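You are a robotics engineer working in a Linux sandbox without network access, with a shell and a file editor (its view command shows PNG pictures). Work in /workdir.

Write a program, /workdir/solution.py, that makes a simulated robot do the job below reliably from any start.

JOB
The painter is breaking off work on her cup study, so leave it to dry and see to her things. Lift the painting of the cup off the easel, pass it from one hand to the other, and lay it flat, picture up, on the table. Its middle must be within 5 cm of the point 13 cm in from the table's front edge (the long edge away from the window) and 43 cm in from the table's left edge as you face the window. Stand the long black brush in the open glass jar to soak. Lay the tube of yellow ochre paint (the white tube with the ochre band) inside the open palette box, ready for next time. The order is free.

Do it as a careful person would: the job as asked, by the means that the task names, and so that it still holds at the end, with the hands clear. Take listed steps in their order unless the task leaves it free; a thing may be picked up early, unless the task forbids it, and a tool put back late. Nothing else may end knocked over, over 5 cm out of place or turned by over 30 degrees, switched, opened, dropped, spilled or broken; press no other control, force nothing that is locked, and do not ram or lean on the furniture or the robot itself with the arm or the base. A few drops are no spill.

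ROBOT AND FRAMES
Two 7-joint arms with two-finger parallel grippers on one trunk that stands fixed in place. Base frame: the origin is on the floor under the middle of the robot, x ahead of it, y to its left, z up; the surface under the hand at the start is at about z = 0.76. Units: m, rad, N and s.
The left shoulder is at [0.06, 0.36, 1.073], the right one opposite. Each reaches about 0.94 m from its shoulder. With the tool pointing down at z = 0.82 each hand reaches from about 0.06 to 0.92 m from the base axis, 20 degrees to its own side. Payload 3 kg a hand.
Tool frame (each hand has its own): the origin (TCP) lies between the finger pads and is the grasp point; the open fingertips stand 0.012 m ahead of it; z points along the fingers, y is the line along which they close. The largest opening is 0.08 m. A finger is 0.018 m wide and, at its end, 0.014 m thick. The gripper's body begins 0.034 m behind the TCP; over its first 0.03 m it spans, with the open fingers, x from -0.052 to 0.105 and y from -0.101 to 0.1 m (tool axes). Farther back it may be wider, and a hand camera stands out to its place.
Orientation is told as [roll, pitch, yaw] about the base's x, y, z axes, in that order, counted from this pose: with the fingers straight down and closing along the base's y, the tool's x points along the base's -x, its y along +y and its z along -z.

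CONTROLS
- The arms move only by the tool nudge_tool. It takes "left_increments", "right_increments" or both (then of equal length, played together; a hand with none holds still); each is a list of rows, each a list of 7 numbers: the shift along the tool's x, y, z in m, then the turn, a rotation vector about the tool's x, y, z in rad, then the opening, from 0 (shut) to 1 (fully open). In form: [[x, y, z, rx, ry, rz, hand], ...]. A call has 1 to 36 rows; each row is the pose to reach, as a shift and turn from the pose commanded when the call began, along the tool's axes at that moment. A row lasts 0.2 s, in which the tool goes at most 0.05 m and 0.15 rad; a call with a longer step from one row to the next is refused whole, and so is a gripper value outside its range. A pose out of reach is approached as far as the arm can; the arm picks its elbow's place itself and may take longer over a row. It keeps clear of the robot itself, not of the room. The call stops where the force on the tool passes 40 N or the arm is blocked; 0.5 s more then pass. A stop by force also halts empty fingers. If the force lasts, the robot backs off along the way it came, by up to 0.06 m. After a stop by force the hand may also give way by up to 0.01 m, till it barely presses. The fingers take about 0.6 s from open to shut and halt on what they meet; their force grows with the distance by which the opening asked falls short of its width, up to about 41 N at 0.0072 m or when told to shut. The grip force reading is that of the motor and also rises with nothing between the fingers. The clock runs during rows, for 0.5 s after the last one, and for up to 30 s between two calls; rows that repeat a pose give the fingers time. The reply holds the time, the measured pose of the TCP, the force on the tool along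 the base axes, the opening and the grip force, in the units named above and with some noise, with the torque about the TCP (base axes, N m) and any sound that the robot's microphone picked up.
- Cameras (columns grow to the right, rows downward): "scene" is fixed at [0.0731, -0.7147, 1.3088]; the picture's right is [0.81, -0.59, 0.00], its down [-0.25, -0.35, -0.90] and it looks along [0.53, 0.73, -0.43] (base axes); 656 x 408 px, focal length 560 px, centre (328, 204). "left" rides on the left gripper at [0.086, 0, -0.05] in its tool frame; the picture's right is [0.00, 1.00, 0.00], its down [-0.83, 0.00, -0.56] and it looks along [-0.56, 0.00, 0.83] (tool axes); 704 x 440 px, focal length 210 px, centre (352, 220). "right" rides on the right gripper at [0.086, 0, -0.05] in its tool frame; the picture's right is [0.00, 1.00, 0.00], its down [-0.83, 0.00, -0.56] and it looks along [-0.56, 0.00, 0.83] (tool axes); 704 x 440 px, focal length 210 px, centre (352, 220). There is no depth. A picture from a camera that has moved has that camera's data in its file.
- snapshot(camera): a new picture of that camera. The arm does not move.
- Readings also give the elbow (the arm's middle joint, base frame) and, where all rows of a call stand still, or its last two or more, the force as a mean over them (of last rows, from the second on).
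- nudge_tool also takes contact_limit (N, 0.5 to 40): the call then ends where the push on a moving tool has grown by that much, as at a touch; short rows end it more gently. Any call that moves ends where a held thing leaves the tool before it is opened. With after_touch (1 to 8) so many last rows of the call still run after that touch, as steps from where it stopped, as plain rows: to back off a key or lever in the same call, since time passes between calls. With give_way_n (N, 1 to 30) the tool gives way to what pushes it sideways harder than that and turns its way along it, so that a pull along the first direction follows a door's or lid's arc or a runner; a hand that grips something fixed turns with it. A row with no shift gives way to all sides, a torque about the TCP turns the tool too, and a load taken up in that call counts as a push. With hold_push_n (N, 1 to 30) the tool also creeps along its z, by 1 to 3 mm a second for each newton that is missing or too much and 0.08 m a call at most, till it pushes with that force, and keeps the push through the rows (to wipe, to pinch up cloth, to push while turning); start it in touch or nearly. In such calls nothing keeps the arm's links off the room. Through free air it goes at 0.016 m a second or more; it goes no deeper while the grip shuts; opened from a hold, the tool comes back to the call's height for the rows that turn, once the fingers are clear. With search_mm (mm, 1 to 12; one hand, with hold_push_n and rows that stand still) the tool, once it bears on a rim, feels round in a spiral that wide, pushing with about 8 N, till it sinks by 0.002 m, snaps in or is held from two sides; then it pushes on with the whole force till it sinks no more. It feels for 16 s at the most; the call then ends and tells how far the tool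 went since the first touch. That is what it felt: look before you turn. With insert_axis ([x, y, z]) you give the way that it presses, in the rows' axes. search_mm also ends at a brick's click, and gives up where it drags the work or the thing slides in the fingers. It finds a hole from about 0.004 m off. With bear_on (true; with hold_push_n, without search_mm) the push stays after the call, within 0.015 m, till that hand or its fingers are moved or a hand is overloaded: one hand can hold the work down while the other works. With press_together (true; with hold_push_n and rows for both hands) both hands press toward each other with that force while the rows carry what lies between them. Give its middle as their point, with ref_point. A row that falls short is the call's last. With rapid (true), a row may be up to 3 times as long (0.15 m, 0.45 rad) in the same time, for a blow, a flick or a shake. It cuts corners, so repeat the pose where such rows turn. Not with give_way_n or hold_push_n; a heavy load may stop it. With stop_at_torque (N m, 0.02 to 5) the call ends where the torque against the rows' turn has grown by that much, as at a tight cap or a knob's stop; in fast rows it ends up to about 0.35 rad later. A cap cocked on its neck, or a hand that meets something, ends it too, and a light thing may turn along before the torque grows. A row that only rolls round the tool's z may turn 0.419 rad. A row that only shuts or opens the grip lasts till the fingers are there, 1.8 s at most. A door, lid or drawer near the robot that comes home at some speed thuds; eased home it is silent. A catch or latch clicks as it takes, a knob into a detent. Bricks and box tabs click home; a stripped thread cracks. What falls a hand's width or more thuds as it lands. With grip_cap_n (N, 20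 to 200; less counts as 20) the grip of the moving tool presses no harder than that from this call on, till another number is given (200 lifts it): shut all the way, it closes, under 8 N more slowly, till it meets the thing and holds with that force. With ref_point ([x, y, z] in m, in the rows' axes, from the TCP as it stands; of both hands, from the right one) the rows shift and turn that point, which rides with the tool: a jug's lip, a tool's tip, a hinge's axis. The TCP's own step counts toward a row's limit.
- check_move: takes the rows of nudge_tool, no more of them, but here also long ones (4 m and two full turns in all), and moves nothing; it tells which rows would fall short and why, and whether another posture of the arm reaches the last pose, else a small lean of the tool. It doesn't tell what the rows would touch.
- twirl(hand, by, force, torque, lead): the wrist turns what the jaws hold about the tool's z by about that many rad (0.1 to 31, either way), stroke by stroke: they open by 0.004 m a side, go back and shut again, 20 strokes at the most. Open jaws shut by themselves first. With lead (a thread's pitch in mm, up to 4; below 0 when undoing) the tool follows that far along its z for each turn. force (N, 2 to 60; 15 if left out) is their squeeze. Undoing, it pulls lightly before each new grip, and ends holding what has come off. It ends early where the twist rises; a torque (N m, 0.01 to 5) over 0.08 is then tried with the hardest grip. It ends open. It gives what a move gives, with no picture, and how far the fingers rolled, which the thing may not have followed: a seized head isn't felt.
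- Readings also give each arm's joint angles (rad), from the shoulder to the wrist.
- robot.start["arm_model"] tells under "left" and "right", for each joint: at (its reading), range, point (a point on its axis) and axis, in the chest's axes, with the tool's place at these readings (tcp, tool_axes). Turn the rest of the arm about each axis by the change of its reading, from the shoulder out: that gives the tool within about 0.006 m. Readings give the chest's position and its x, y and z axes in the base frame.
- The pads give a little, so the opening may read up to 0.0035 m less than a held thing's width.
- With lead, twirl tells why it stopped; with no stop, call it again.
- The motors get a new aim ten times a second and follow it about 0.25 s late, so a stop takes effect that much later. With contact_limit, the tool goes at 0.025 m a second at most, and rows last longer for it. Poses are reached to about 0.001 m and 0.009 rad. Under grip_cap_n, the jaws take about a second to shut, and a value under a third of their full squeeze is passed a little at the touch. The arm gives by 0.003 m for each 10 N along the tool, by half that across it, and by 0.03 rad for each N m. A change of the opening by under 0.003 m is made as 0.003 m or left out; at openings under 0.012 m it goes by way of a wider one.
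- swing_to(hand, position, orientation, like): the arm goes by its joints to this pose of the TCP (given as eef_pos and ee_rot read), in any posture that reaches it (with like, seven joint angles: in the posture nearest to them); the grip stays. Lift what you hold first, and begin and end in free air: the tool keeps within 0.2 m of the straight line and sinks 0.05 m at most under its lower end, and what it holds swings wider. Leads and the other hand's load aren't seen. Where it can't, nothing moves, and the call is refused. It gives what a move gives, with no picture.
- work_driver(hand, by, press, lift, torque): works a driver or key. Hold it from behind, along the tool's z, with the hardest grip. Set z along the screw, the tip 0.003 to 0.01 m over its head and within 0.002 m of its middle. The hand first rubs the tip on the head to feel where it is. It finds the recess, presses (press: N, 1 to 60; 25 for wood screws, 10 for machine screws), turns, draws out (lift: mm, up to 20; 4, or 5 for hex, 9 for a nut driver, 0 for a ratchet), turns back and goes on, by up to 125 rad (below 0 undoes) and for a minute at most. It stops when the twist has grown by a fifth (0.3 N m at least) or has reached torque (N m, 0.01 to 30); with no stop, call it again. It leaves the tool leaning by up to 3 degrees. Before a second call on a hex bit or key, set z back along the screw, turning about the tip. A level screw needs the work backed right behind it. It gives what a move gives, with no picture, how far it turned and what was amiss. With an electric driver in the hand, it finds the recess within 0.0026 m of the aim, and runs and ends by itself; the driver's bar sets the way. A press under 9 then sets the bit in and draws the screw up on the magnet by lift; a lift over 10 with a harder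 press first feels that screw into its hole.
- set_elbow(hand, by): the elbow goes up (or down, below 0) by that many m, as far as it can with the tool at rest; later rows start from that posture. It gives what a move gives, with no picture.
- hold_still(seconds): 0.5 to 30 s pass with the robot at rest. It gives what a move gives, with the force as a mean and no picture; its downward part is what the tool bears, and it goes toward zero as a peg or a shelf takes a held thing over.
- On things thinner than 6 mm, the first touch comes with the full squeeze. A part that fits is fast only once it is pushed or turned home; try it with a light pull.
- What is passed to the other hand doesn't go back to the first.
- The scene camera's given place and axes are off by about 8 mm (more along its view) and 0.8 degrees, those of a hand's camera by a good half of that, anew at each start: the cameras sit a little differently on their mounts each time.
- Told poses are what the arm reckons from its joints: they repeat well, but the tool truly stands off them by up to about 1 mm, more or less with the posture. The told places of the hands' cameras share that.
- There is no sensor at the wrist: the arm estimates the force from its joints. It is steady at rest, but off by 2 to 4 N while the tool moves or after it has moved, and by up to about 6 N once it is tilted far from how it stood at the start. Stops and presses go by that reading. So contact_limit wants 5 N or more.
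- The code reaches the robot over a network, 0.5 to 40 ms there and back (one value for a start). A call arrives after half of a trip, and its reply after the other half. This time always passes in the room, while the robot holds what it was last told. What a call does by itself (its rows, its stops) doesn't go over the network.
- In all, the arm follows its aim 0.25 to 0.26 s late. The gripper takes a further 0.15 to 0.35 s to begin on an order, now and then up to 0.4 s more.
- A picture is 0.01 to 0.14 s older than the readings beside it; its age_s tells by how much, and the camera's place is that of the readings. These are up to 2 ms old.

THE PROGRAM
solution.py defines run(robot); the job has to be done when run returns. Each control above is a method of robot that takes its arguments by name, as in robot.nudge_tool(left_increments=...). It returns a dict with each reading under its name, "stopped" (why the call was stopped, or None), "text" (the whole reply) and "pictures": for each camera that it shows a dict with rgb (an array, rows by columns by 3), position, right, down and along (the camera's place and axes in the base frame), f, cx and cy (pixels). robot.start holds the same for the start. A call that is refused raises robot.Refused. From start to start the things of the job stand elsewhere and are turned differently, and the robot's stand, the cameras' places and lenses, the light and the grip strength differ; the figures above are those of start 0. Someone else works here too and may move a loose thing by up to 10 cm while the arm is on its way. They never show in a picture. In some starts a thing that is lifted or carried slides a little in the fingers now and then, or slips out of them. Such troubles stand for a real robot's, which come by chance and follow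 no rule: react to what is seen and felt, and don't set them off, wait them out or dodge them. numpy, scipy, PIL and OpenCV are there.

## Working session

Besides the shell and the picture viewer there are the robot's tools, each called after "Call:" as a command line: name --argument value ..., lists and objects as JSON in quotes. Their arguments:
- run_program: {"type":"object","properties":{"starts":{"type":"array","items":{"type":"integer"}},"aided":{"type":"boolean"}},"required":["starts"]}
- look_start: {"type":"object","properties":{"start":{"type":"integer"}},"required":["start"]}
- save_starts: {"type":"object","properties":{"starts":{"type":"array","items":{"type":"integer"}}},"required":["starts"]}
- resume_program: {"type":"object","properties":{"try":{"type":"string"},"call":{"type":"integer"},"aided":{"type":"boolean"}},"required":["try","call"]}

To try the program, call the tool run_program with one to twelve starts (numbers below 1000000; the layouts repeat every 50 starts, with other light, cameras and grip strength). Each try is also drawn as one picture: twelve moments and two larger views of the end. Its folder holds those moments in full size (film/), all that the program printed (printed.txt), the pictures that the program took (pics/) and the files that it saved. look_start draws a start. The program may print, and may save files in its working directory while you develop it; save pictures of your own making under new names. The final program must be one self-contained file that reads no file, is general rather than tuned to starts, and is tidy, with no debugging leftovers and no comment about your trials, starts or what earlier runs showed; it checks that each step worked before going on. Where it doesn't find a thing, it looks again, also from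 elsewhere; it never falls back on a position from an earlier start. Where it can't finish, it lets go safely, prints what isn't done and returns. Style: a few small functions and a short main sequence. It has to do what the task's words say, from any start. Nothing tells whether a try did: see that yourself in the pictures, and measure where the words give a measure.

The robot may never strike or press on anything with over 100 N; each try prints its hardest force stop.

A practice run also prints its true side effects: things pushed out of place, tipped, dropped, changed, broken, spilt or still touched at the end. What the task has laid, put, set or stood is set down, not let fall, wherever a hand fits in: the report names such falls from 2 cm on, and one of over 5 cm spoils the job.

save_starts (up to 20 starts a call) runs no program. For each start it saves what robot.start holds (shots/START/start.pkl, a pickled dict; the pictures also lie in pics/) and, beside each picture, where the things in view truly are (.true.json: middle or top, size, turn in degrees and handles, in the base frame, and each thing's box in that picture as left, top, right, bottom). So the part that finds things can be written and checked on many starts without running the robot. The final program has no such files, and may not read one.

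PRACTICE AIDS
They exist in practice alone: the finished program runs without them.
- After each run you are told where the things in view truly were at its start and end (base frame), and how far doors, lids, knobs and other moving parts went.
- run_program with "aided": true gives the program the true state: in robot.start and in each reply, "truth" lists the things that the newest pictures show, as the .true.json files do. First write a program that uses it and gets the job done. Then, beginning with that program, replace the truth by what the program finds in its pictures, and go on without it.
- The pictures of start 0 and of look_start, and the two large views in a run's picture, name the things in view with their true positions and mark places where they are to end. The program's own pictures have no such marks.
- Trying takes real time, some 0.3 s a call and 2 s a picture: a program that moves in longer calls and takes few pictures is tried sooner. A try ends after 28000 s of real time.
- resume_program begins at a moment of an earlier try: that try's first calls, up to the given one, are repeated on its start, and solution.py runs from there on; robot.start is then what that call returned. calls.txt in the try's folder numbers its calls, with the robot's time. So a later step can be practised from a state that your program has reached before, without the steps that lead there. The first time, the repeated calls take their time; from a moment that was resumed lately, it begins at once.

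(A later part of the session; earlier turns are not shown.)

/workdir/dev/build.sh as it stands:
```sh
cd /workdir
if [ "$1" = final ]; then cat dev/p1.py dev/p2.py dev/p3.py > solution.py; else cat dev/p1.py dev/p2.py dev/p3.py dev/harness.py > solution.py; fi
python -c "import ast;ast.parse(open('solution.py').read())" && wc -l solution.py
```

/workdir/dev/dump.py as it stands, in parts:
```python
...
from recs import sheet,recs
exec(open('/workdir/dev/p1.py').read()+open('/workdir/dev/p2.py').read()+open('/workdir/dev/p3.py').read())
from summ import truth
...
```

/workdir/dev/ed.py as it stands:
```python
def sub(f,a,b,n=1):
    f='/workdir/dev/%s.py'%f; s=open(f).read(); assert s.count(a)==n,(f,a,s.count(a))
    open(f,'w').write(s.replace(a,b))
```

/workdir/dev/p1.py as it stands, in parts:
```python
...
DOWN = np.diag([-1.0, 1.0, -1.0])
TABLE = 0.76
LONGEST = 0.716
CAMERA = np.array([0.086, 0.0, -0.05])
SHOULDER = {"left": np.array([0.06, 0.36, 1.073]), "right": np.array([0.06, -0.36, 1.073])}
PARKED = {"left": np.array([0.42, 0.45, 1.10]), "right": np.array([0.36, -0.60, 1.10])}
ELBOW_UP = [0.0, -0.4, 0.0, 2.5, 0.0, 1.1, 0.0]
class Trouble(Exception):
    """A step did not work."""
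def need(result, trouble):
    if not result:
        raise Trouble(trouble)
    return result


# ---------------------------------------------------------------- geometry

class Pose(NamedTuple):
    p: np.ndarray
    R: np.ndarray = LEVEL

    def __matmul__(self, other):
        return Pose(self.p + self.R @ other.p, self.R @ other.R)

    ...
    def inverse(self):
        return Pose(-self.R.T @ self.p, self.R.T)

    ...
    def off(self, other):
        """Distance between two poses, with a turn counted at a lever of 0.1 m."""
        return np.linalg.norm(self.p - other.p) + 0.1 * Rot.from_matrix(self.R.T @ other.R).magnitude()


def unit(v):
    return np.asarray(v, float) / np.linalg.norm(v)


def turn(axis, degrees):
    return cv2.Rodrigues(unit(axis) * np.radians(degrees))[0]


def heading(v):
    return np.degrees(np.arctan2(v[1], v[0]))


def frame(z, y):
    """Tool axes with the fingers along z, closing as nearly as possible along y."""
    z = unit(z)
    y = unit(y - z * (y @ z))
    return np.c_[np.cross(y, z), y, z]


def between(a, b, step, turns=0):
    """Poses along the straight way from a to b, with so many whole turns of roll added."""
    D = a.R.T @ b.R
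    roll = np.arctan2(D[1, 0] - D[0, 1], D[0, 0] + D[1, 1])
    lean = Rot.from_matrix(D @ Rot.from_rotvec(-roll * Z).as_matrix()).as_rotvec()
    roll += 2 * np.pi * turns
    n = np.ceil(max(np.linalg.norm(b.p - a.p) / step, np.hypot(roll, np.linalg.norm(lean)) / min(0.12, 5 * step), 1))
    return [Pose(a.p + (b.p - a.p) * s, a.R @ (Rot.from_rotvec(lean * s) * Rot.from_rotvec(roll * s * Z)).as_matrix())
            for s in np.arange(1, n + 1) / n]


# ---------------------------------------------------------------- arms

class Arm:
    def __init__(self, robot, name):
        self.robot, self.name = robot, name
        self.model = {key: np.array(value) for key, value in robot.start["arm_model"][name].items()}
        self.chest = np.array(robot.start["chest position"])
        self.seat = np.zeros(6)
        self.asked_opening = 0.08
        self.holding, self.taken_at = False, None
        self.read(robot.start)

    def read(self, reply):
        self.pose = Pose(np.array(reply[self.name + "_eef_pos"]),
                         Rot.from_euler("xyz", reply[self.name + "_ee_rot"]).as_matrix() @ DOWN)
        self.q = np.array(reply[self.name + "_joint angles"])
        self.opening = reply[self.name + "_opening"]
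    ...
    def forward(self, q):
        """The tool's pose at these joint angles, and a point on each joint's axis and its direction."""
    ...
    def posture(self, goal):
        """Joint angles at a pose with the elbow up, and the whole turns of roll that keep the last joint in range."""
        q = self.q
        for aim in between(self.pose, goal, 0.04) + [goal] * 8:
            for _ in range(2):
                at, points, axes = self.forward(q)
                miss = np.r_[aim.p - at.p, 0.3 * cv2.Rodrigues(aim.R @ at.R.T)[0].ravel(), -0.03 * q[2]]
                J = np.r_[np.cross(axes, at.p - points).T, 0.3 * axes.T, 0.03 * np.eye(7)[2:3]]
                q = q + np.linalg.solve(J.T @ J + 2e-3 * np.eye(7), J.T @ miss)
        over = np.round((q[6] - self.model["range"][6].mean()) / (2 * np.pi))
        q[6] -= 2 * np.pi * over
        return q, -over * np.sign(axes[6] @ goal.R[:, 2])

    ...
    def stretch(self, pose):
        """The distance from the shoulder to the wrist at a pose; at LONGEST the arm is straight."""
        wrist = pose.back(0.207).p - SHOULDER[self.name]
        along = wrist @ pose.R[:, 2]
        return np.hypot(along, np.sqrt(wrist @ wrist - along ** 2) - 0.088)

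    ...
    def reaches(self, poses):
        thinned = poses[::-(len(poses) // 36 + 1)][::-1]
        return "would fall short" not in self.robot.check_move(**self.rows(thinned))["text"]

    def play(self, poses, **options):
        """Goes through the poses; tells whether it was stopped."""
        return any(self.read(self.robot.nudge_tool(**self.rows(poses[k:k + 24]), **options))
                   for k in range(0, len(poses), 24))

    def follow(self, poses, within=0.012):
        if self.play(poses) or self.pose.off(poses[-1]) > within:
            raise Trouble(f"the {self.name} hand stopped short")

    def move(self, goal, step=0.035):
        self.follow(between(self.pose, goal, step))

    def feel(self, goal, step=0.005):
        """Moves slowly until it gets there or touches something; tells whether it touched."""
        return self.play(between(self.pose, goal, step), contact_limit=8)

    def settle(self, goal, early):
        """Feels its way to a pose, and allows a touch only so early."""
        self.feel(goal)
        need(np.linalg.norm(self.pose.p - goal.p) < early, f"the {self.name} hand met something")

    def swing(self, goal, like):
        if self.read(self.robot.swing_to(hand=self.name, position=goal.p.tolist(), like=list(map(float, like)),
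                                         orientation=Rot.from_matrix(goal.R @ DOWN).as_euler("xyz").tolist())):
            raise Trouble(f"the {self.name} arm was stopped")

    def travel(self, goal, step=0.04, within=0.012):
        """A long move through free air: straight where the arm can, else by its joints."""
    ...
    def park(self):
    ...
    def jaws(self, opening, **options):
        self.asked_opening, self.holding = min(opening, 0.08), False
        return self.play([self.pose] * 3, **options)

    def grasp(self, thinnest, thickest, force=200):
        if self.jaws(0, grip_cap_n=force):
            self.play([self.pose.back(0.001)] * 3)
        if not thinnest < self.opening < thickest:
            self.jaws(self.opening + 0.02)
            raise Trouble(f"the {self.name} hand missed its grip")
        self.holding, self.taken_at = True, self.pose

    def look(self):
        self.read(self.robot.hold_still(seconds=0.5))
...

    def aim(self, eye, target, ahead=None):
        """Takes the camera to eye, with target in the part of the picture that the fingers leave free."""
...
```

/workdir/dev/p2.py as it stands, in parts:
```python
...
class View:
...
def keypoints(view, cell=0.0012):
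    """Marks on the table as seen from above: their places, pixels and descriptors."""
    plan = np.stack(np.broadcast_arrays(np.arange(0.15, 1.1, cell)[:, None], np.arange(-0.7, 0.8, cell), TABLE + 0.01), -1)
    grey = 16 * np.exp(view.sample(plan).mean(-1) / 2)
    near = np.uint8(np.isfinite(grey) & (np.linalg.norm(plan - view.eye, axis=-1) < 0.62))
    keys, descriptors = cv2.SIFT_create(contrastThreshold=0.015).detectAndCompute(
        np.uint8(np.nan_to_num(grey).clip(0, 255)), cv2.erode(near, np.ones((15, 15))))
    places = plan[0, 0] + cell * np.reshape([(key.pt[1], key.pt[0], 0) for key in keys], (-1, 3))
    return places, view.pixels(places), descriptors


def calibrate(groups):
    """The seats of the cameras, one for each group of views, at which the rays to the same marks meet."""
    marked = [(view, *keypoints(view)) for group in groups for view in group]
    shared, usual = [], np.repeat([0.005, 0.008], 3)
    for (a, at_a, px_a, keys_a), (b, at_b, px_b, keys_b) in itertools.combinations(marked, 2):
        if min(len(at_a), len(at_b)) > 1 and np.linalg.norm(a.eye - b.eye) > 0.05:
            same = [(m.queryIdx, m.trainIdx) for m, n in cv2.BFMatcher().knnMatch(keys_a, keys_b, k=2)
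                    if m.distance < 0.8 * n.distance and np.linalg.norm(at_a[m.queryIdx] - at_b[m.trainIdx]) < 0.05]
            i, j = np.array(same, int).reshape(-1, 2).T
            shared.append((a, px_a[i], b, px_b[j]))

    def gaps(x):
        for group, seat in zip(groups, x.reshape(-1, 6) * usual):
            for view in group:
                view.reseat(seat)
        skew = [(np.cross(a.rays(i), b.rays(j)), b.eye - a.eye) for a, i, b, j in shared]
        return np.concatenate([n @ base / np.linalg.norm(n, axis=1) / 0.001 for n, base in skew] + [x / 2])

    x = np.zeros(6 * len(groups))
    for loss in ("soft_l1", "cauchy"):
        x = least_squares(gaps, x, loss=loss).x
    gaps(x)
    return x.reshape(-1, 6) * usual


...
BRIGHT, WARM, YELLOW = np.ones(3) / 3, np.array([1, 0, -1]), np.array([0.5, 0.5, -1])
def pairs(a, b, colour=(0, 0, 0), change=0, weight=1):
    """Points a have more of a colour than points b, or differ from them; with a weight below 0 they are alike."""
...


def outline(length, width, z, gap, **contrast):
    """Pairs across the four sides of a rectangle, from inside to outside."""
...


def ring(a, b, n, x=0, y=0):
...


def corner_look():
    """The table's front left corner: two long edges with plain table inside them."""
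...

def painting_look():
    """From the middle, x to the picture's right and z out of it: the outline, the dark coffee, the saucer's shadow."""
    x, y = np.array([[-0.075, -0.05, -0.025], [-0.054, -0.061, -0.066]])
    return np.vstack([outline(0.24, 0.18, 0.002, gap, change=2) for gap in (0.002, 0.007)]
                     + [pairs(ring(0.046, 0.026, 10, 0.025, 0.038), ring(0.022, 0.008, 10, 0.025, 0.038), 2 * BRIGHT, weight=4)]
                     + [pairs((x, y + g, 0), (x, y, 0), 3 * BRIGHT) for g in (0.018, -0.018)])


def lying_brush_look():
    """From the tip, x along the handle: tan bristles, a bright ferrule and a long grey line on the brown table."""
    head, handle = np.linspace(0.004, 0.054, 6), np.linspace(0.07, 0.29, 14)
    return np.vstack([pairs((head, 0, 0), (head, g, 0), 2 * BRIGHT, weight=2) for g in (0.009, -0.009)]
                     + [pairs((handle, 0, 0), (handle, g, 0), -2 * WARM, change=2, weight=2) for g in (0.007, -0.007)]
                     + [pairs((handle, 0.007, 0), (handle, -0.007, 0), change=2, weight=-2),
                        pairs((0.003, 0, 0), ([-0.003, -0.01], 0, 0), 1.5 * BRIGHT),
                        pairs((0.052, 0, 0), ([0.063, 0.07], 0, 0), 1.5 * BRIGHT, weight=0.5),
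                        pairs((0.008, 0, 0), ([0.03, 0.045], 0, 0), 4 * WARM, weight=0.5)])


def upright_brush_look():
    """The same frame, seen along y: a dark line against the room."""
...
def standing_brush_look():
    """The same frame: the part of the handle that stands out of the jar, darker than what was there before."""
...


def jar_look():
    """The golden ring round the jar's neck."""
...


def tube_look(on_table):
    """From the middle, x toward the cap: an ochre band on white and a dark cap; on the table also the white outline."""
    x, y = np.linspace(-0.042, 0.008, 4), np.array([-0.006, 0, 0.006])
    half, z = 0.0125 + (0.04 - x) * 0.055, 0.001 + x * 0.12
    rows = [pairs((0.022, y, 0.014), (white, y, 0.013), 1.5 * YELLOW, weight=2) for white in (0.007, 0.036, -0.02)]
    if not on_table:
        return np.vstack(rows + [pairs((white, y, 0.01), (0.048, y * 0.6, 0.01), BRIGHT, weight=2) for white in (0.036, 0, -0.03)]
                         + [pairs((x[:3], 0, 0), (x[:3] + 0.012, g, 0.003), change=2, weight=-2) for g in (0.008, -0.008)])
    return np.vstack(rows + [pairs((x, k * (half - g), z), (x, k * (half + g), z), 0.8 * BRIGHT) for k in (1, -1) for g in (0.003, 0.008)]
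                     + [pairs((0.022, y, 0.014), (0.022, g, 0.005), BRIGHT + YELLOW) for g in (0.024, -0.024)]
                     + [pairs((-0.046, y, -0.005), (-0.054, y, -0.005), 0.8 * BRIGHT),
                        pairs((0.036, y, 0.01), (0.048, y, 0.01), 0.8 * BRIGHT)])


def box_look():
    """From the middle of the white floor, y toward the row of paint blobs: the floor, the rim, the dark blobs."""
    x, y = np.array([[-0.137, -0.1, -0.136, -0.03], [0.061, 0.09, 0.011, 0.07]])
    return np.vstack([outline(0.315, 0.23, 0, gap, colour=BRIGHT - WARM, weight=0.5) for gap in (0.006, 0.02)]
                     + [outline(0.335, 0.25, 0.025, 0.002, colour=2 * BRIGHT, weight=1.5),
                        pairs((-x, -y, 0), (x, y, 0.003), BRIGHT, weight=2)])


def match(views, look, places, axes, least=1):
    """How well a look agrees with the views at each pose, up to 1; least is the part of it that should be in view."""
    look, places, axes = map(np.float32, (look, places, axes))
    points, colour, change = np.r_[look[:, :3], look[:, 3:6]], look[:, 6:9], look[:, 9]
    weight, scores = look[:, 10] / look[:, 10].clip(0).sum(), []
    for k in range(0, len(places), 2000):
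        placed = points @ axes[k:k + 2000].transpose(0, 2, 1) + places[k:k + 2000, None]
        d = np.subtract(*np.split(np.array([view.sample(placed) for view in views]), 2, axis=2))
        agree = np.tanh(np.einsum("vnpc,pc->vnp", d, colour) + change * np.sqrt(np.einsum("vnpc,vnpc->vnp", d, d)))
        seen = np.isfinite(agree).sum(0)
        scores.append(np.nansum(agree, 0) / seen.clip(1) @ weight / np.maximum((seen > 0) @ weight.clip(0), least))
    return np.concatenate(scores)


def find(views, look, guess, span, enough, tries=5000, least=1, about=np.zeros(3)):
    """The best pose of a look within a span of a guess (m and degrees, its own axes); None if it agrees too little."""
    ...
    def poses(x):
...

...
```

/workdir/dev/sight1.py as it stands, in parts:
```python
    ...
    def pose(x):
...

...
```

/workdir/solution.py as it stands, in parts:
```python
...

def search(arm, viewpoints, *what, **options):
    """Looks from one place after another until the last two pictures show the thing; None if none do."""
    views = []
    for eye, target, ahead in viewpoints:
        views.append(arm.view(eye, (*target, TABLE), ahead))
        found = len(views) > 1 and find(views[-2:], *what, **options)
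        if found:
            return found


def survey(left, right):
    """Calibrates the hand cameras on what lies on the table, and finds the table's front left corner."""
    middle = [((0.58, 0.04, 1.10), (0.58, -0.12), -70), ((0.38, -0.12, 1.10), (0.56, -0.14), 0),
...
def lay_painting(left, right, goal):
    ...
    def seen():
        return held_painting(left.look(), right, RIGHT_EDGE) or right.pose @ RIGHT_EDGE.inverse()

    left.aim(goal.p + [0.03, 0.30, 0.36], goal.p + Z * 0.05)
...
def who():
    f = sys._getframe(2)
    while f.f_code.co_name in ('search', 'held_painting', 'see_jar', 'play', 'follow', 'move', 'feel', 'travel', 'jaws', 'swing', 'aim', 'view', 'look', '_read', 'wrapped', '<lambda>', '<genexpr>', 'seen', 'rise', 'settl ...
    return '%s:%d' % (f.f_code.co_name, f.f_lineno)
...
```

```bash
cd /workdir; mkdir -p dev/bak; cp dev/p1.py dev/p2.py dev/p3.py dev/bak/; cat > dev/p3.py <<'E'


CORNER, PAINTING, JAR, BOX = corner_look(), painting_look(), jar_look(), box_look()
LYING_BRUSH, UPRIGHT_BRUSH, STANDING_BRUSH = lying_brush_look(), upright_brush_look(), standing_brush_look()
TUBE, BOXED_TUBE = tube_look(), boxed_tube_look()


# ---------------------------------------------------------------- the table

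def survey(left, right):
    """Calibrates the hand cameras on what lies on the table, and finds the table's front left corner."""
    middle = [((0.58, 0.04, 1.10), (0.58, -0.12), -70), ((0.38, -0.12, 1.10), (0.56, -0.14), 0),
              ((0.50, -0.20, 1.08), (0.55, -0.12), 50)]
    tours = [(left, [((0.30, 0.45, 1.18), (0.40, 0.45), 0), ((0.58, 0.50, 1.18), (0.58, 0.40), -90), *middle]),
             (right, [((0.27, -0.25, 1.12), (0.36, -0.25), 0), *middle, ((0.62, -0.36, 1.10), (0.66, -0.24), 110)])]
    left.park()
    right.park()
    groups = []
    for arm, tour in tours:
        groups.append([arm.view(eye, (*target, TABLE), ahead) for eye, target, ahead in tour])
        arm.park()
    left.seat, right.seat = calibrate(groups)
    corner = CORNER, at(0.3, 0.7, TABLE), [0.2, 0.25, 0, 0, 0, 10], 0.15, 20000
    elsewhere = [((0.25, 0.60, 1.20), (0.28, 0.60), 0), ((0.45, 0.50, 1.20), (0.40, 0.50), -90),
                 ((0.30, 0.30, 1.20), (0.30, 0.40), 60)]
    return need(find(groups[0][:2] + groups[1][:2], *corner) or search(left, elsewhere, *corner),
                "the table was not found")


def find_box(arm):
    viewpoints = [((0.38, -0.25, 1.12), (0.60, -0.25), 0), ((0.55, -0.22, 1.12), (0.70, -0.25), 0),
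                  ((0.58, 0.04, 1.10), (0.62, -0.15), -70), ((0.60, -0.36, 1.10), (0.68, -0.24), 60)]
    return need(search(arm, viewpoints, BOX, at(0.6, -0.25, BOX_FLOOR), [0.3, 0.3, 0, 0, 0, 180], 0.45, 60000),
                "the palette box was not found")


def box_clearance(points, box):
    """How far points keep from the palette box's walls and from the paint on its floor."""
    local = (points - box.p) @ box.R
    outside = np.max(np.abs(local[:, :2]) - [0.1675, 0.125], axis=1)
    walls = np.maximum(np.abs(outside + 0.0025) - 0.0025, local[:, 2] - 0.025)
    return np.minimum(walls, np.maximum(outside, local[:, 2] - 0.015)).min()


# ---------------------------------------------------------------- the painting

LEFT_EDGE = at(-0.105, 0.068, 0, turn(Z, -5) @ frame(X, Z))  # grips, in the painting's frame
RIGHT_EDGE = at(0.098, 0, 0, frame(-X, Z))
RIGHT_RIM = RIGHT_EDGE.back(0.019)
HANDOVER = at(0.46, 0.08, 0.97, turn(Z, -68))


def find_on_easel(arm):
    viewpoints = [((0.45, -0.15, 1.14), (0.85, 0.1), 25), ((0.45, 0.10, 1.14), (0.88, 0.12), 0),
                  ((0.38, -0.05, 1.20), (0.75, 0.1), 10), ((0.55, -0.05, 1.18), (0.85, 0.15), 30)]
    facing = at(0.78, 0.12, 0.86, turn(Z, -85) @ turn(X, 55))
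    return need(search(arm, viewpoints, PAINTING, facing, [0.2, 0.12, 0.17, 15, 20, 20], 0.78, 200000),
                "the painting was not found on the easel")


def lift_painting(left, right, painting):
    """The left hand takes the painting off the easel by its edge while the right one watches."""
    def seen():
        return need(find([right.look()], PAINTING, painting, [0.02, 0.02, 0.02, 8, 8, 8], 0.78),
                    "the painting is not where it was seen")

    right.aim(painting.p + painting.R @ [0.03, 0, 0.22] + Z * 0.1, painting.p)
    painting = seen()
    beside = (painting @ LEFT_EDGE).back(0.06)
    left.travel(beside + Z * 0.13)
    left.jaws(0.044)
    left.move(beside + Z * 0.04)
    left.settle(beside, 0.01)
    painting = seen()
    grip = painting @ LEFT_EDGE + painting.R[:, 2] * 0.001
    left.settle(grip.back(0.04), 0.004)
    left.settle(grip, 0.004)
    left.grasp(0.002, 0.007)
    left.move(left.pose + painting.R @ [0, 0.025, 0.01], 0.008)
    left.move(left.pose + Z * 0.06 - X * 0.02, 0.02)


def held_painting(view, arm, edge):
    """The painting as it is seen in a hand, where it may have slid or turned between the pads."""
    return find([view], PAINTING, arm.pose @ edge.inverse(), [0.025, 0.03, 0, 0, 0, 35], 0.6, 20000, about=edge.p)


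def pass_painting(left, right):
    """Holds the painting out flat and takes it over with the right hand."""
    right.travel(at(0.45, -0.25, 1.15, DOWN))
    left.travel(HANDOVER @ LEFT_EDGE, 0.025)
    views = (right.view(HANDOVER.p + HANDOVER.R @ [0.15, side, 0.25], HANDOVER.p) for side in (0, 0.06, -0.06))
    painting = first((held_painting(view, left, LEFT_EDGE) for view in views), "the painting was not seen in the hand")
    grip = painting @ RIGHT_EDGE
    right.travel(grip.back(0.09) + Z * 0.1)
    right.move(grip.back(0.06))
    right.move(grip, 0.015)
    right.grasp(0.002, 0.007, put_back=False)
    left.jaws(0.06)
    left.move(left.pose.back(0.07))
    left.move(Pose(left.pose.p + Z * 0.12 + Y * 0.05, turn(left.pose.R[:, 2], 40) @ left.pose.R))


def leaning(goal, tilt, gap):
    """The painting tilted up about its far edge, which is so far above its place."""
    return goal @ at(-0.12, 0, gap, turn(Y, -tilt)) @ at(0.121, 0, 0)


def prop_painting(left, right, goal):
    """Stands the painting on its far edge and grips it anew at the very rim, while the left hand watches."""
    def seen():
        return need(held_painting(left.look(), right, RIGHT_EDGE), "the painting was not seen in the hand")

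    left.aim(goal.p + [0.03, 0.30, 0.36], goal.p + Z * 0.05)
    right.travel(leaning(goal, 60, 0.04) @ RIGHT_EDGE, 0.025)
    right.move(leaning(goal, 60, 0.02) @ seen().inverse() @ right.pose, 0.01)
    right.feel(leaning(goal, 60, -0.003) @ seen().inverse() @ right.pose)
    right.jaws(0.012)
    right.move(seen() @ RIGHT_RIM, 0.005)
    right.grasp(0.002, 0.007, put_back=False)


def lower_painting(arm, goal):
    """Tips the painting down by its rim, then opens the hand and lets it slide off the lower finger."""
    arm.follow([leaning(goal, tilt, 0.003) @ RIGHT_RIM for tilt in np.linspace(60, 24, 13)])
    for opening in (0.03, 0.055, 0.08):
        arm.jaws(opening)
    fingertip = goal @ at(0.12, 0, 0.012, turn(Y, -50) @ RIGHT_RIM.R)
    arm.play(between(arm.pose, fingertip @ at(0, 0.04, -0.012), 0.006))
    arm.move(arm.pose + goal.R[:, 0] * 0.02, 0.005)
    arm.move(arm.pose + goal.R[:, 0] * 0.03 + Z * 0.15)


def dry_painting(left, right, corner):
    goal = corner @ at(0.13, -0.43, 0, turn(Z, -90))
    lift_painting(left, right, find_on_easel(right))
    pass_painting(left, right)
    prop_painting(left, right, goal)
    lower_painting(right, goal)
    painting = find([left.look()], PAINTING, goal + Z * 0.002, [0.12, 0.12, 0, 0, 0, 45], 0.65, 30000)
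    need(painting and np.linalg.norm(painting.p - goal.p) < 0.04, "the painting does not lie in its place")


# ---------------------------------------------------------------- the brush

BRUSH_MIDDLE, BRUSH_HEIGHT = X * 0.1525, 0.005
DIPPING_GRIP = 0.215  # from the tip
JAR_FLOOR, JAR_RING = TABLE + 0.004, TABLE + 0.077


def find_jar(arm):
    viewpoints = [((0.58, 0.50, 1.18), (0.60, 0.40), -90), ((0.50, 0.40, 1.16), (0.64, 0.40), 0),
                  ((0.62, 0.55, 1.15), (0.62, 0.52), -60), ((0.58, 0.25, 1.15), (0.62, 0.25), -20)]
    jar = search(arm, viewpoints, JAR, at(0.62, 0.38, JAR_RING), [0.3, 0.35, 0, 0, 0, 0], 0.33, 80000)
    arm.park()
    return need(jar, "the jar was not found")


def see_jar(view, jar):
    return need(find([view], JAR, jar, [0.13, 0.13, 0, 0, 0, 0], 0.33, 20000), "the jar is not where it was seen")


def find_brush(left, right, corner):
    """Looks for the brush along the front of the table, first on the right and then on the left."""
    on_right = [((0.25, -0.25, 1.14), (0.32, -0.25), 0), ((0.38, -0.12, 1.14), (0.42, -0.14), 0),
                ((0.45, -0.05, 1.12), (0.42, -0.2), -70), ((0.40, -0.40, 1.12), (0.40, -0.25), 80)]
    on_left = [((0.35, 0.15, 1.18), (0.45, 0.15), 0), ((0.40, 0.40, 1.18), (0.50, 0.40), 0),
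               ((0.55, 0.45, 1.18), (0.55, 0.35), -70)]
    for arm, viewpoints, middle, span in ((right, on_right, (0.15, -0.92), (0.16, 0.33)),
                                          (left, on_left, (0.25, -0.42), (0.27, 0.35))):
        guess = corner @ (at(*middle, BRUSH_HEIGHT) - BRUSH_MIDDLE)
        brush = search(arm, viewpoints, LYING_BRUSH, guess, [*span, 0, 0, 0, 180], 0.72, 300000, about=BRUSH_MIDDLE)
        arm.park()
        if brush:
            return brush
    raise Trouble("the brush was not found")


def brush_grips(arm, brush, box, jar):
    """Grips on the brush that keep off the box and the jar, each with a cost and whether it is fit for dipping."""
    for along, side, tilt in itertools.product((DIPPING_GRIP, 0.15, 0.09, 0.045, 0.26), (1, -1), (0, 20, -20)):
        grip = brush @ at(along, 0, 0.0085 + abs(tilt) * 1e-4, frame(-Z, side * Y) @ turn(Y, tilt))
        dipping = (arm.name, along, tilt) == ("left", DIPPING_GRIP, 0)
        slack = min(*arm.slack(grip), arm.posture(grip)[0][3] - 0.7)
        crowded = arm.name == "left" and np.linalg.norm((grip.back(0.15).p - SHOULDER["right"])[:2]) < 0.23
        hand = hand_points(0.035) @ grip.R.T + grip.p
        clear = box_clearance(hand, box) > 0.006 and np.linalg.norm((hand - jar.p)[:, :2], axis=1).min() > 0.05
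        if slack > (0.03 if dipping else -0.12) and clear and not crowded:
            yield 2 * abs(along - 0.15) + abs(tilt) / 100 - min(slack, 0.4) - 2 * dipping, arm, grip, dipping


def choose_brush_grip(arms, brush, box, jar):
    options = cheapest(option for arm in arms for option in brush_grips(arm, brush, box, jar))
    return first(((arm, grip, dipping) for arm, grip, dipping in options if arm.reaches_by(grip + Z * 0.1, grip)),
                 "no hand reaches the brush")


def pick_brush(arm, grip, brush):
    """Picks the brush off the table. Gives the hold: its pose in the tool's frame."""
    along = brush.inverse() @ grip
    arm.jaws(0.035)
    arm.travel(grip + Z * 0.1)
    brush = find([arm.look()], LYING_BRUSH, brush, [0.002, 0.015, 0, 0, 0, 4], 0.52, least=0.3, about=along.p)
    grip = need(brush, "the brush is not where it was seen") @ along
    arm.settle(grip + Z * 0.045, 0.004)
    arm.settle(grip, 0.004)
    arm.grasp(0.002, 0.013)
    hold = arm.pose.inverse() @ brush
    arm.move(arm.pose + Z * 0.06, 0.012)
    return hold


def lay_brush_within_reach(arm, hold, corner):
    """Lays the brush along the front of the table, where the left hand can take it for dipping."""
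    places = [corner @ at(0.09, -0.76, BRUSH_HEIGHT, turn(Z, way)) @ Pose(-BRUSH_MIDDLE) @ hold.inverse()
              for way in (90, -90)]
    place = max(places, key=lambda pose: min(arm.slack(pose)))
    arm.travel(place + Z * 0.06, 0.025)
    arm.settle(place, 0.02)
    arm.jaws(0.035)
    arm.park()


def dipped(jar, ahead, height, lean=12, aside=0):
    """The brush with its tip so high over the jar's floor, and its handle leaning ahead, away from the hand."""
    across = np.cross(Z, ahead)
    return Pose(np.r_[jar.p[:2], JAR_FLOOR + height] - ahead * aside, turn(across, lean) @ np.c_[Z, across, -ahead])


def dip_brush(left, right, hold, jar, ahead):
    """Aims the bristles at the jar's mouth by the right hand's camera and lowers them to its floor. Gives the jar."""
    for _ in range(5):
        view = right.look()
        jar = see_jar(view, jar)
        brush = find([view], UPRIGHT_BRUSH, left.pose @ hold, [0.05, 0, 0.006, 0, 35, 0], 0.68, 20000,
                     least=0.6, about=hold.inverse().p)
        hold = left.pose.inverse() @ need(brush, "the brush was not seen in the hand")
        if np.linalg.norm(brush.p - dipped(jar, ahead, 0.125).p) > 0.012:
            left.move(dipped(jar, ahead, 0.125) @ hold.inverse(), 0.015)
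            continue
        for stage in ((0.125,), (0.08,), (0.02, 18, 0.012), (-0.01, 18, 0.014)):
            if left.feel(dipped(jar, ahead, *stage) @ hold.inverse(), 0.008):
                break
        if (left.pose @ hold).p[2] < JAR_FLOOR + 0.02 and see_jar(right.look(), jar).off(jar) < 0.015:
            return jar
        left.move(dipped(jar, ahead, 0.14) @ hold.inverse(), 0.01)
    raise Trouble("the brush did not go into the jar")


def stand_brush(left, right, hold, jar):
    """Turns the brush upright over the jar, dips it, lets go and sees that it stands."""
    ahead = turn(Z, heading(jar.p - SHOULDER["left"]) - 50) @ X
    closing = turn(Z, -30) @ (dipped(jar, ahead, 0, 0) @ hold.inverse()).R[:, 1]
    left.move(left.pose + Z * 0.18, 0.025)
    left.travel(at(0.5, 0.5, 1.16, frame(-Z, closing)), 0.03)
    before = right.view(jar.p - turn(Z, 100) @ ahead * 0.22 + Z * 0.227, jar.p + Z * 0.085)
    jar = see_jar(before, jar)
    left.travel(dipped(jar, ahead, 0.165) @ hold.inverse(), 0.025)
    jar = dip_brush(left, right, hold, jar, ahead)
    left.jaws(0.03)
    left.move(left.pose.back(0.05), 0.015)
    left.move(left.pose - ahead * 0.05 + Z * 0.12)
    change = right.look()
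    change.tone -= before.tone
    need(find([change], STANDING_BRUSH, dipped(jar, ahead, 0, 25, 0.025), [0.01, 0, 0.02, 0, 25, 0], 0.3, least=0.7),
         "the brush was not seen standing in the jar")


def soak_brush(left, right, corner):
    jar = find_jar(left)
    for _ in range(3):
        box = find_box(right)
        brush = find_brush(left, right, corner)
        arm, grip, dipping = choose_brush_grip((left, right), brush, box, jar)
        hold = pick_brush(arm, grip, brush)
        if dipping:
            return stand_brush(left, right, hold, jar)
        lay_brush_within_reach(arm, hold, corner)
    raise Trouble("the left hand does not reach the brush")


# ---------------------------------------------------------------- the tube

TUBE_BAND, TUBE_CAP = (0.022, 0.025), (0.053, 0.015)  # how far from the middle, how wide


def find_tube(arm, corner):
    """Looks round the palette box from close above, as its walls can hide the tube from the front."""
    zone = corner @ at(0.45, -0.95, 0.007)
    spots = zone.p + [(0.14, 0, 0), (0.1, -0.08, 0), (0, 0.05, 0), (-0.12, -0.03, 0)]
    views = (arm.view(spot + [-0.13, 0, 0.25], spot) for spot in spots)
    return first((find([view], TUBE, zone, [0.3, 0.16, 0, 0, 0, 180], 0.73, 300000) for view in views),
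                 "the tube was not found")


def tube_grips(arm, tube, box):
    """Pinches of the tube that keep the hand off the table and the box, each with a cost, its opening and its hold."""
    pinches = ([(*TUBE_BAND, skew, 0) for skew in range(-55, 56, 5)]
               + [(*TUBE_CAP, 0, aside) for aside in (0, 0.005, -0.005)])
    slants = list(itertools.product(range(-45, 46, 5), range(-15, 16, 5), (1, -1)))
    for (along, width, skew, aside), (tilt, lean, side) in itertools.product(pinches, slants):
        pinched = tube @ at(along - abs(skew) * 2e-4, aside, 0.004, turn(Z, skew))
        R = tube.R @ turn(X, lean) @ turn(Z, skew) @ frame(-Z, side * Y) @ turn(Y, tilt)
        opening = min((width + 0.018 * abs(pinched.R[:, 0] @ tube.R[:, 1])) / np.cos(np.radians(skew)) + 0.011, 0.08)
        grip, hand = Pose(pinched.p, R).back(0.007), hand_points(opening) @ R.T
        grip += Z * max(TABLE + 0.002 - grip.p[2] - hand[:, 2].min(), 0)
        overreach, clearance = arm.stretch(grip) - LONGEST, box_clearance(hand + grip.p, box)
        if R[2, 0] > -0.27 and grip.p[2] < TABLE + 0.024 and overreach < 0.003 and clearance > -0.002:
            cost = abs(skew) / 60 + abs(tilt) / 80 + abs(lean) / 30 + along * 40 + abs(aside) * 50
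            cost += max(0.007 - clearance, 0) * 300 + max(overreach + 0.008, 0) * 60
            yield cost, grip, opening, grip.inverse() @ pinched @ at(-along, 0, -0.004)


def pick_tube(arm, tube, box):
    """Pinches the tube from the sides, as squarely as the arm can, and lifts it. Gives the hold on it."""
    for grip, opening, hold in cheapest(tube_grips(arm, tube, box))[:60]:
        hover = grip.back(0.055) + Z * 0.025
        if arm.slack(grip)[6] > 0.15 and arm.reaches_by(hover, grip.back(0.004)):
            break
    else:
        raise Trouble("no grip on the tube is within reach")
    arm.travel(hover)
    arm.jaws(opening)
    seen = find([arm.look()], TUBE, tube, [0.012, 0.012, 0, 0, 0, 10], 0.55, least=0.6)
    grip += (need(seen, "the tube is not where it was seen").p - tube.p) / 2
    arm.move(grip + Z * 0.04, 0.015)
    arm.settle(grip, 0.007)
    arm.grasp(0.009, 0.04, force=20)
    arm.move(arm.pose + Z * 0.055 - X * 0.005, 0.012)
    return hold


def lay_tube(left, right, hold, box):
    """Sets the tube down on a part of the box's floor that is free of paint blobs. Gives its place."""
    for _ in range(3):
        place = Pose((box @ at(0.025, -0.035, 0.006)).p, (right.pose @ hold).R)
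        right.move(place @ hold.inverse() + Z * 0.045, 0.025)
        seen = find([left.look()], BOX, box, [0.12, 0.12, 0, 0, 0, 35], 0.4, 20000)
        if not seen or seen.off(box) < 0.015:
            break
        box = seen
    right.settle(place @ hold.inverse(), 0.018)
    right.jaws(right.opening + 0.02)
    right.move(right.pose + Z * 0.15)
    return place


def stow_tube(left, right, corner):
    box = find_box(right)
    tube = find_tube(right, corner)
    left.aim(box.p + [-0.05, 0.33, 0.32], box.p)
    place = lay_tube(left, right, pick_tube(right, tube, box), box)
    views = (right.view(place.p + [back, 0, 0.3], place.p) for back in (-0.05, -0.13))
    first((find([view], BOXED_TUBE, place, [0.04, 0.04, 0, 0, 0, 45], 0.62) for view in views),
          "the tube was not seen in the box")


# ---------------------------------------------------------------- the job

def let_go(arm):
    """Puts back or sets down what a hand holds, and draws the hand away."""
    if arm.holding:
        if arm.taken_at and arm.pose.off(arm.taken_at) > 0.1:
            arm.travel(arm.taken_at + Z * 0.08, 0.025)
        arm.feel(arm.taken_at or arm.pose + Z * (TABLE - arm.pose.p[2]))
    if arm.pose.p[2] < 1.0:
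        arm.jaws(arm.opening + 0.015)
        arm.play(between(arm.pose, arm.pose.back(0.06), 0.015))
    arm.park()
    arm.jaws(0.08)


def attempt(task, step, arms, *arguments):
    """Tries a step up to three times, clearing the hands after each try."""
    failures, reasons = (Trouble, arms[0].robot.Refused), []
    for tries in range(1, 4):
        try:
            result = step(*arms, *arguments)
        except failures as trouble:
            reasons.append(str(trouble))
        for arm in sorted(arms[::-1], key=lambda arm: arm.holding):
            try:
                let_go(arm)
            except failures as trouble:
                print(f"The {arm.name} hand could not be cleared: {trouble}")
        if len(reasons) < tries:
            return result
    print(f"Not done: {task} ({'; '.join(dict.fromkeys(reasons))})")


def run(robot):
    arms = Arm(robot, "left"), Arm(robot, "right")
    corner = attempt("the whole job", survey, arms)
    if corner:
        attempt("laying the painting on the table", dry_painting, arms, corner)
        attempt("standing the brush in the jar", soak_brush, arms, corner)
        attempt("laying the tube in the palette box", stow_tube, arms, corner)
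E
cat > /tmp/e1.py <<'E'
exec(open('/workdir/dev/ed.py').read())
sub('p1','''TABLE = 0.76
LONGEST = 0.716
CAMERA = np.array([0.086, 0.0, -0.05])
''','''TABLE = 0.76
BOX_FLOOR = TABLE + 0.01
LONGEST = 0.716  # from the shoulder to the wrist of a straight arm
CAMERA = np.array([0.086, 0.0, -0.05])  # in the tool's frame
''')
sub('p1','''        raise Trouble(trouble)
    return result
''','''        raise Trouble(trouble)
    return result


def first(results, trouble):
    return need(next(filter(None, results), None), trouble)


def cheapest(options):
    """Options that begin with a cost, in its order and without it."""
    return [option[1:] for option in sorted(options, key=lambda option: option[0])]
''')
sub('p1','''def unit(v):''','''def at(x, y, z, R=LEVEL):
    return Pose(np.array([x, y, z], float), R)


def unit(v):''')
sub('p1','''    n = np.ceil(max(np.linalg.norm(b.p - a.p) / step, np.hypot(roll, np.linalg.norm(lean)) / min(0.12, 5 * step), 1))
''','''    angle = np.hypot(roll, np.linalg.norm(lean))
    n = np.ceil(max(np.linalg.norm(b.p - a.p) / step, angle / min(0.12, 5 * step), 1))
''')
sub('p1','''# ---------------------------------------------------------------- arms

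class Arm:
''','''# ---------------------------------------------------------------- arms

def hand_points(opening):
    """Points on the fingers, the gripper's body and its camera, in the tool's frame."""
    fingers = [(x, side * (opening / 2 + y), z) for side in (1, -1) for x in (0.009, -0.009)
               for z, thickness in ((0.012, 0.014), (-0.008, 0.014), (-0.03, 0.026)) for y in (0, thickness)]
    body = [(x, y, -0.034) for y in np.linspace(-0.1, 0.1, 41) for x in (0.02, -0.02)]
    back = (-0.04, -0.036), (-0.052, -0.036), (-0.052, -0.05)
    camera = (0.09, -0.043), (0.072, -0.06), (0.1, -0.058), (0.108, -0.073)
    return np.array(fingers + body + [(x, y, z) for y in (-0.015, 0, 0.015) for x, z in back + camera])


class Arm:
    """One arm with its gripper and camera. A move that fails, or the loss of what it holds, raises Trouble."""

''')
sub('p1','''                at, points, axes = self.forward(q)
                miss = np.r_[aim.p - at.p, 0.3 * cv2.Rodrigues(aim.R @ at.R.T)[0].ravel(), -0.03 * q[2]]
                J = np.r_[np.cross(axes, at.p - points).T,''','''                tool, points, axes = self.forward(q)
                miss = np.r_[aim.p - tool.p, 0.3 * cv2.Rodrigues(aim.R @ tool.R.T)[0].ravel(), -0.03 * q[2]]
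                J = np.r_[np.cross(axes, tool.p - points).T,''')
sub('p1','"""The distance from the shoulder to the wrist at a pose; at LONGEST the arm is straight."""','"""The distance from the shoulder to the wrist at a pose."""')
sub('p1','''    def play(self, poses, **options):''','''    def reaches_by(self, hover, goal):
        return self.reaches(self.way(hover) + between(hover, goal, 0.035))

    def play(self, poses, **options):''')
sub('p1','''        if self.play(poses) or self.pose.off(poses[-1]) > within:
            raise Trouble(f"the {self.name} hand stopped short")
''','''        need(not self.play(poses) and self.pose.off(poses[-1]) < within, f"the {self.name} hand stopped short")
''')
sub('p1','''        if self.read(self.robot.swing_to(hand=self.name, position=goal.p.tolist(), like=list(map(float, like)),
                                         orientation=Rot.from_matrix(goal.R @ DOWN).as_euler("xyz").tolist())):
            raise Trouble(f"the {self.name} arm was stopped")
''','''        reply = self.robot.swing_to(hand=self.name, position=goal.p.tolist(), like=list(map(float, like)),
                                    orientation=Rot.from_matrix(goal.R @ DOWN).as_euler("xyz").tolist())
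        need(not self.read(reply), f"the {self.name} arm was stopped")
''')
sub('p1','''    def grasp(self, thinnest, thickest, force=200):
''','''    def grasp(self, thinnest, thickest, force=200, put_back=True):
        """Shuts the jaws on a thing of about this width; put_back is whether it can be left here again."""
''')
sub('p1','self.holding, self.taken_at = True, self.pose','self.holding, self.taken_at = True, self.pose if put_back else None')
# p2
sub('p2','''    plan = np.stack(np.broadcast_arrays(np.arange(0.15, 1.1, cell)[:, None], np.arange(-0.7, 0.8, cell), TABLE + 0.01), -1)
''','''    x, y = np.arange(0.15, 1.1, cell)[:, None], np.arange(-0.7, 0.8, cell)
    plan = np.stack(np.broadcast_arrays(x, y, BOX_FLOOR), -1)
''')
s=open('/workdir/dev/p2.py').read()
a=s.index('def calibrate(groups):'); b=s.index('    def gaps(x):')
s=s[:a]+'''def shared_marks(views):
    """For each two views from different places, the pixels at which both show the same marks."""
    marked = [(view, *keypoints(view)) for view in views]
    for (a, at_a, px_a, keys_a), (b, at_b, px_b, keys_b) in itertools.combinations(marked, 2):
        if min(len(at_a), len(at_b)) > 1 and np.linalg.norm(a.eye - b.eye) > 0.05:
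            same = [(m.queryIdx, m.trainIdx) for m, n in cv2.BFMatcher().knnMatch(keys_a, keys_b, k=2)
                    if m.distance < 0.8 * n.distance and np.linalg.norm(at_a[m.queryIdx] - at_b[m.trainIdx]) < 0.05]
            i, j = np.array(same, int).reshape(-1, 2).T
            yield a, px_a[i], b, px_b[j]


def calibrate(groups):
    """The seats of the cameras, one for each group of views, at which the rays to the same marks meet."""
    shared, usual = list(shared_marks(itertools.chain(*groups))), np.repeat([0.005, 0.008], 3)

'''+s[b:]
a=s.index('def painting_look():'); b=s.index('def lying_brush_look():')
s=s[:a]+'''def painting_look():
    """From the middle, x to the picture's right and z out of it: the outline, the dark coffee, the saucer's shadow."""
    cup, coffee = ring(0.046, 0.026, 10, 0.025, 0.038), ring(0.022, 0.008, 10, 0.025, 0.038)
    x, y = np.array([[-0.075, -0.05, -0.025], [-0.054, -0.061, -0.066]])
    return np.vstack([outline(0.24, 0.18, 0.002, gap, change=2) for gap in (0.002, 0.007)]
                     + [pairs(cup, coffee, 2 * BRIGHT, weight=4)]
                     + [pairs((x, y + g, 0), (x, y, 0), 3 * BRIGHT) for g in (0.018, -0.018)])


'''+s[b:]
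a=s.index('def tube_look(on_table):'); b=s.index('def box_look():')
s=s[:a]+'''def ochre_band():
    y = np.array([-0.006, 0, 0.006])
    return [pairs((0.022, y, 0.014), (white, y, 0.013), 1.5 * YELLOW, weight=2) for white in (0.007, 0.036, -0.02)]


def tube_look():
    """From the middle, x toward the cap: the ochre band, the dark cap and the white outline on the table."""
    x, y = np.linspace(-0.042, 0.008, 4), np.array([-0.006, 0, 0.006])
    half, z = 0.0125 + (0.04 - x) * 0.055, 0.001 + x * 0.12
    return np.vstack(ochre_band()
                     + [pairs((x, k * (half - g), z), (x, k * (half + g), z), 0.8 * BRIGHT)
                        for k in (1, -1) for g in (0.003, 0.008)]
                     + [pairs((0.022, y, 0.014), (0.022, g, 0.005), BRIGHT + YELLOW) for g in (0.024, -0.024)]
                     + [pairs((-0.046, y, -0.005), (-0.054, y, -0.005), 0.8 * BRIGHT),
                        pairs((0.036, y, 0.01), (0.048, y, 0.01), 0.8 * BRIGHT)])


def boxed_tube_look():
    """The same frame, on the box's white floor: the ochre band, the dark cap and the plain body."""
    x, y = np.linspace(-0.042, -0.009, 3), np.array([-0.006, 0, 0.006])
    return np.vstack(ochre_band()
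                     + [pairs((white, y, 0.01), (0.048, y * 0.6, 0.01), BRIGHT, weight=2) for white in (0.036, 0, -0.03)]
                     + [pairs((x, 0, 0), (x + 0.012, g, 0.003), change=2, weight=-2) for g in (0.008, -0.008)])


'''+s[b:]
s=s.replace('''def match(views, look''','''# ---------------------------------------------------------------- finding things

def match(views, look''')
s=s.rstrip('\n')+'''


def search(arm, viewpoints, *what, **options):
    """Looks from one place after another until the last two pictures show the thing; None if none do."""
    views = []
    for eye, target, ahead in viewpoints:
        views.append(arm.view(eye, (*target, TABLE), ahead))
        found = len(views) > 1 and find(views[-2:], *what, **options)
        if found:
            return found
'''
consts=open('/workdir/dev/p3.py').read().split('# ------')[0]
s=s.replace('# ---------------------------------------------------------------- finding things',consts.lstrip('\n')+'# ---------------------------------------------------------------- finding things')
open('/workdir/dev/p2.py','w').write(s)
t=open('/workdir/dev/p3.py').read(); open('/workdir/dev/p3.py','w').write('\n\n'+t[len(consts):])
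sub('harness',"'rise', 'settle')","'rise', 'settle', 'first', 'reaches_by')")
E
python /tmp/e1.py; sh dev/build.sh final; awk 'length>120{print FILENAME":"NR": "length": "$0}' solution.py; python -m pyflakes solution.py 2>&1 | head
```

```text
889 solution.py
solution.py:398: 121:     return np.vstack([pairs((handle, 0, g), (handle, 0, 0), 1.5 * BRIGHT, change=0.5, weight=2) for g in (0.008, -0.008)]
solution.py:438: 121:                      + [pairs((white, y, 0.01), (0.048, y * 0.6, 0.01), BRIGHT, weight=2) for white in (0.036, 0, -0.03)]
python3.13: No module named pyflakes
```

```bash
cd /workdir; cat > /tmp/e1.py <<'E'
exec(open('/workdir/dev/ed.py').read())
sub('p3','''        return need(held_painting(left.look(), right, RIGHT_EDGE), "the painting was not seen in the hand")
''','''        return held_painting(left.look(), right, RIGHT_EDGE) or right.pose @ RIGHT_EDGE.inverse()
''')
sub('p2','''    return np.vstack([pairs((handle, 0, g), (handle, 0, 0), 1.5 * BRIGHT, change=0.5, weight=2) for g in (0.008, -0.008)]
''','''    return np.vstack([pairs((handle, 0, g), (handle, 0, 0), 1.5 * BRIGHT, 0.5, weight=2) for g in (0.008, -0.008)]
''')
sub('p2','[pairs((white, y, 0.01), (0.048, y * 0.6, 0.01), BRIGHT, weight=2) for white in (0.036, 0, -0.03)]','[pairs((g, y, 0.01), (0.048, y * 0.6, 0.01), BRIGHT, weight=2) for g in (0.036, 0, -0.03)]')
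E
python /tmp/e1.py; sh dev/build.sh; cat > /tmp/cmp.py <<'E'
import numpy as np
A={};B={}
exec(''.join(open('/workdir/dev/bak/p%d.py'%i).read() for i in(1,2,3)),A); exec(''.join(open('/workdir/dev/p%d.py'%i).read() for i in(1,2,3)),B)
for k in 'CORNER PAINTING JAR BOX LYING_BRUSH UPRIGHT_BRUSH STANDING_BRUSH TUBE BOXED_TUBE'.split(): print(k,np.abs(A[k]-B[k]).max().round(5),end='; ')
print(np.abs(A['hand_points'](.03)-B['hand_points'](.03)).max(),B['RIGHT_RIM'].p)
E
python /tmp/cmp.py
```

```text
949 solution.py
CORNER 0.0; PAINTING 0.0; JAR 0.0; BOX 0.0; LYING_BRUSH 0.0; UPRIGHT_BRUSH 0.0; STANDING_BRUSH 0.0; TUBE 0.0; BOXED_TUBE 0.00033; 0.0 [0.117 0.    0.   ]
```

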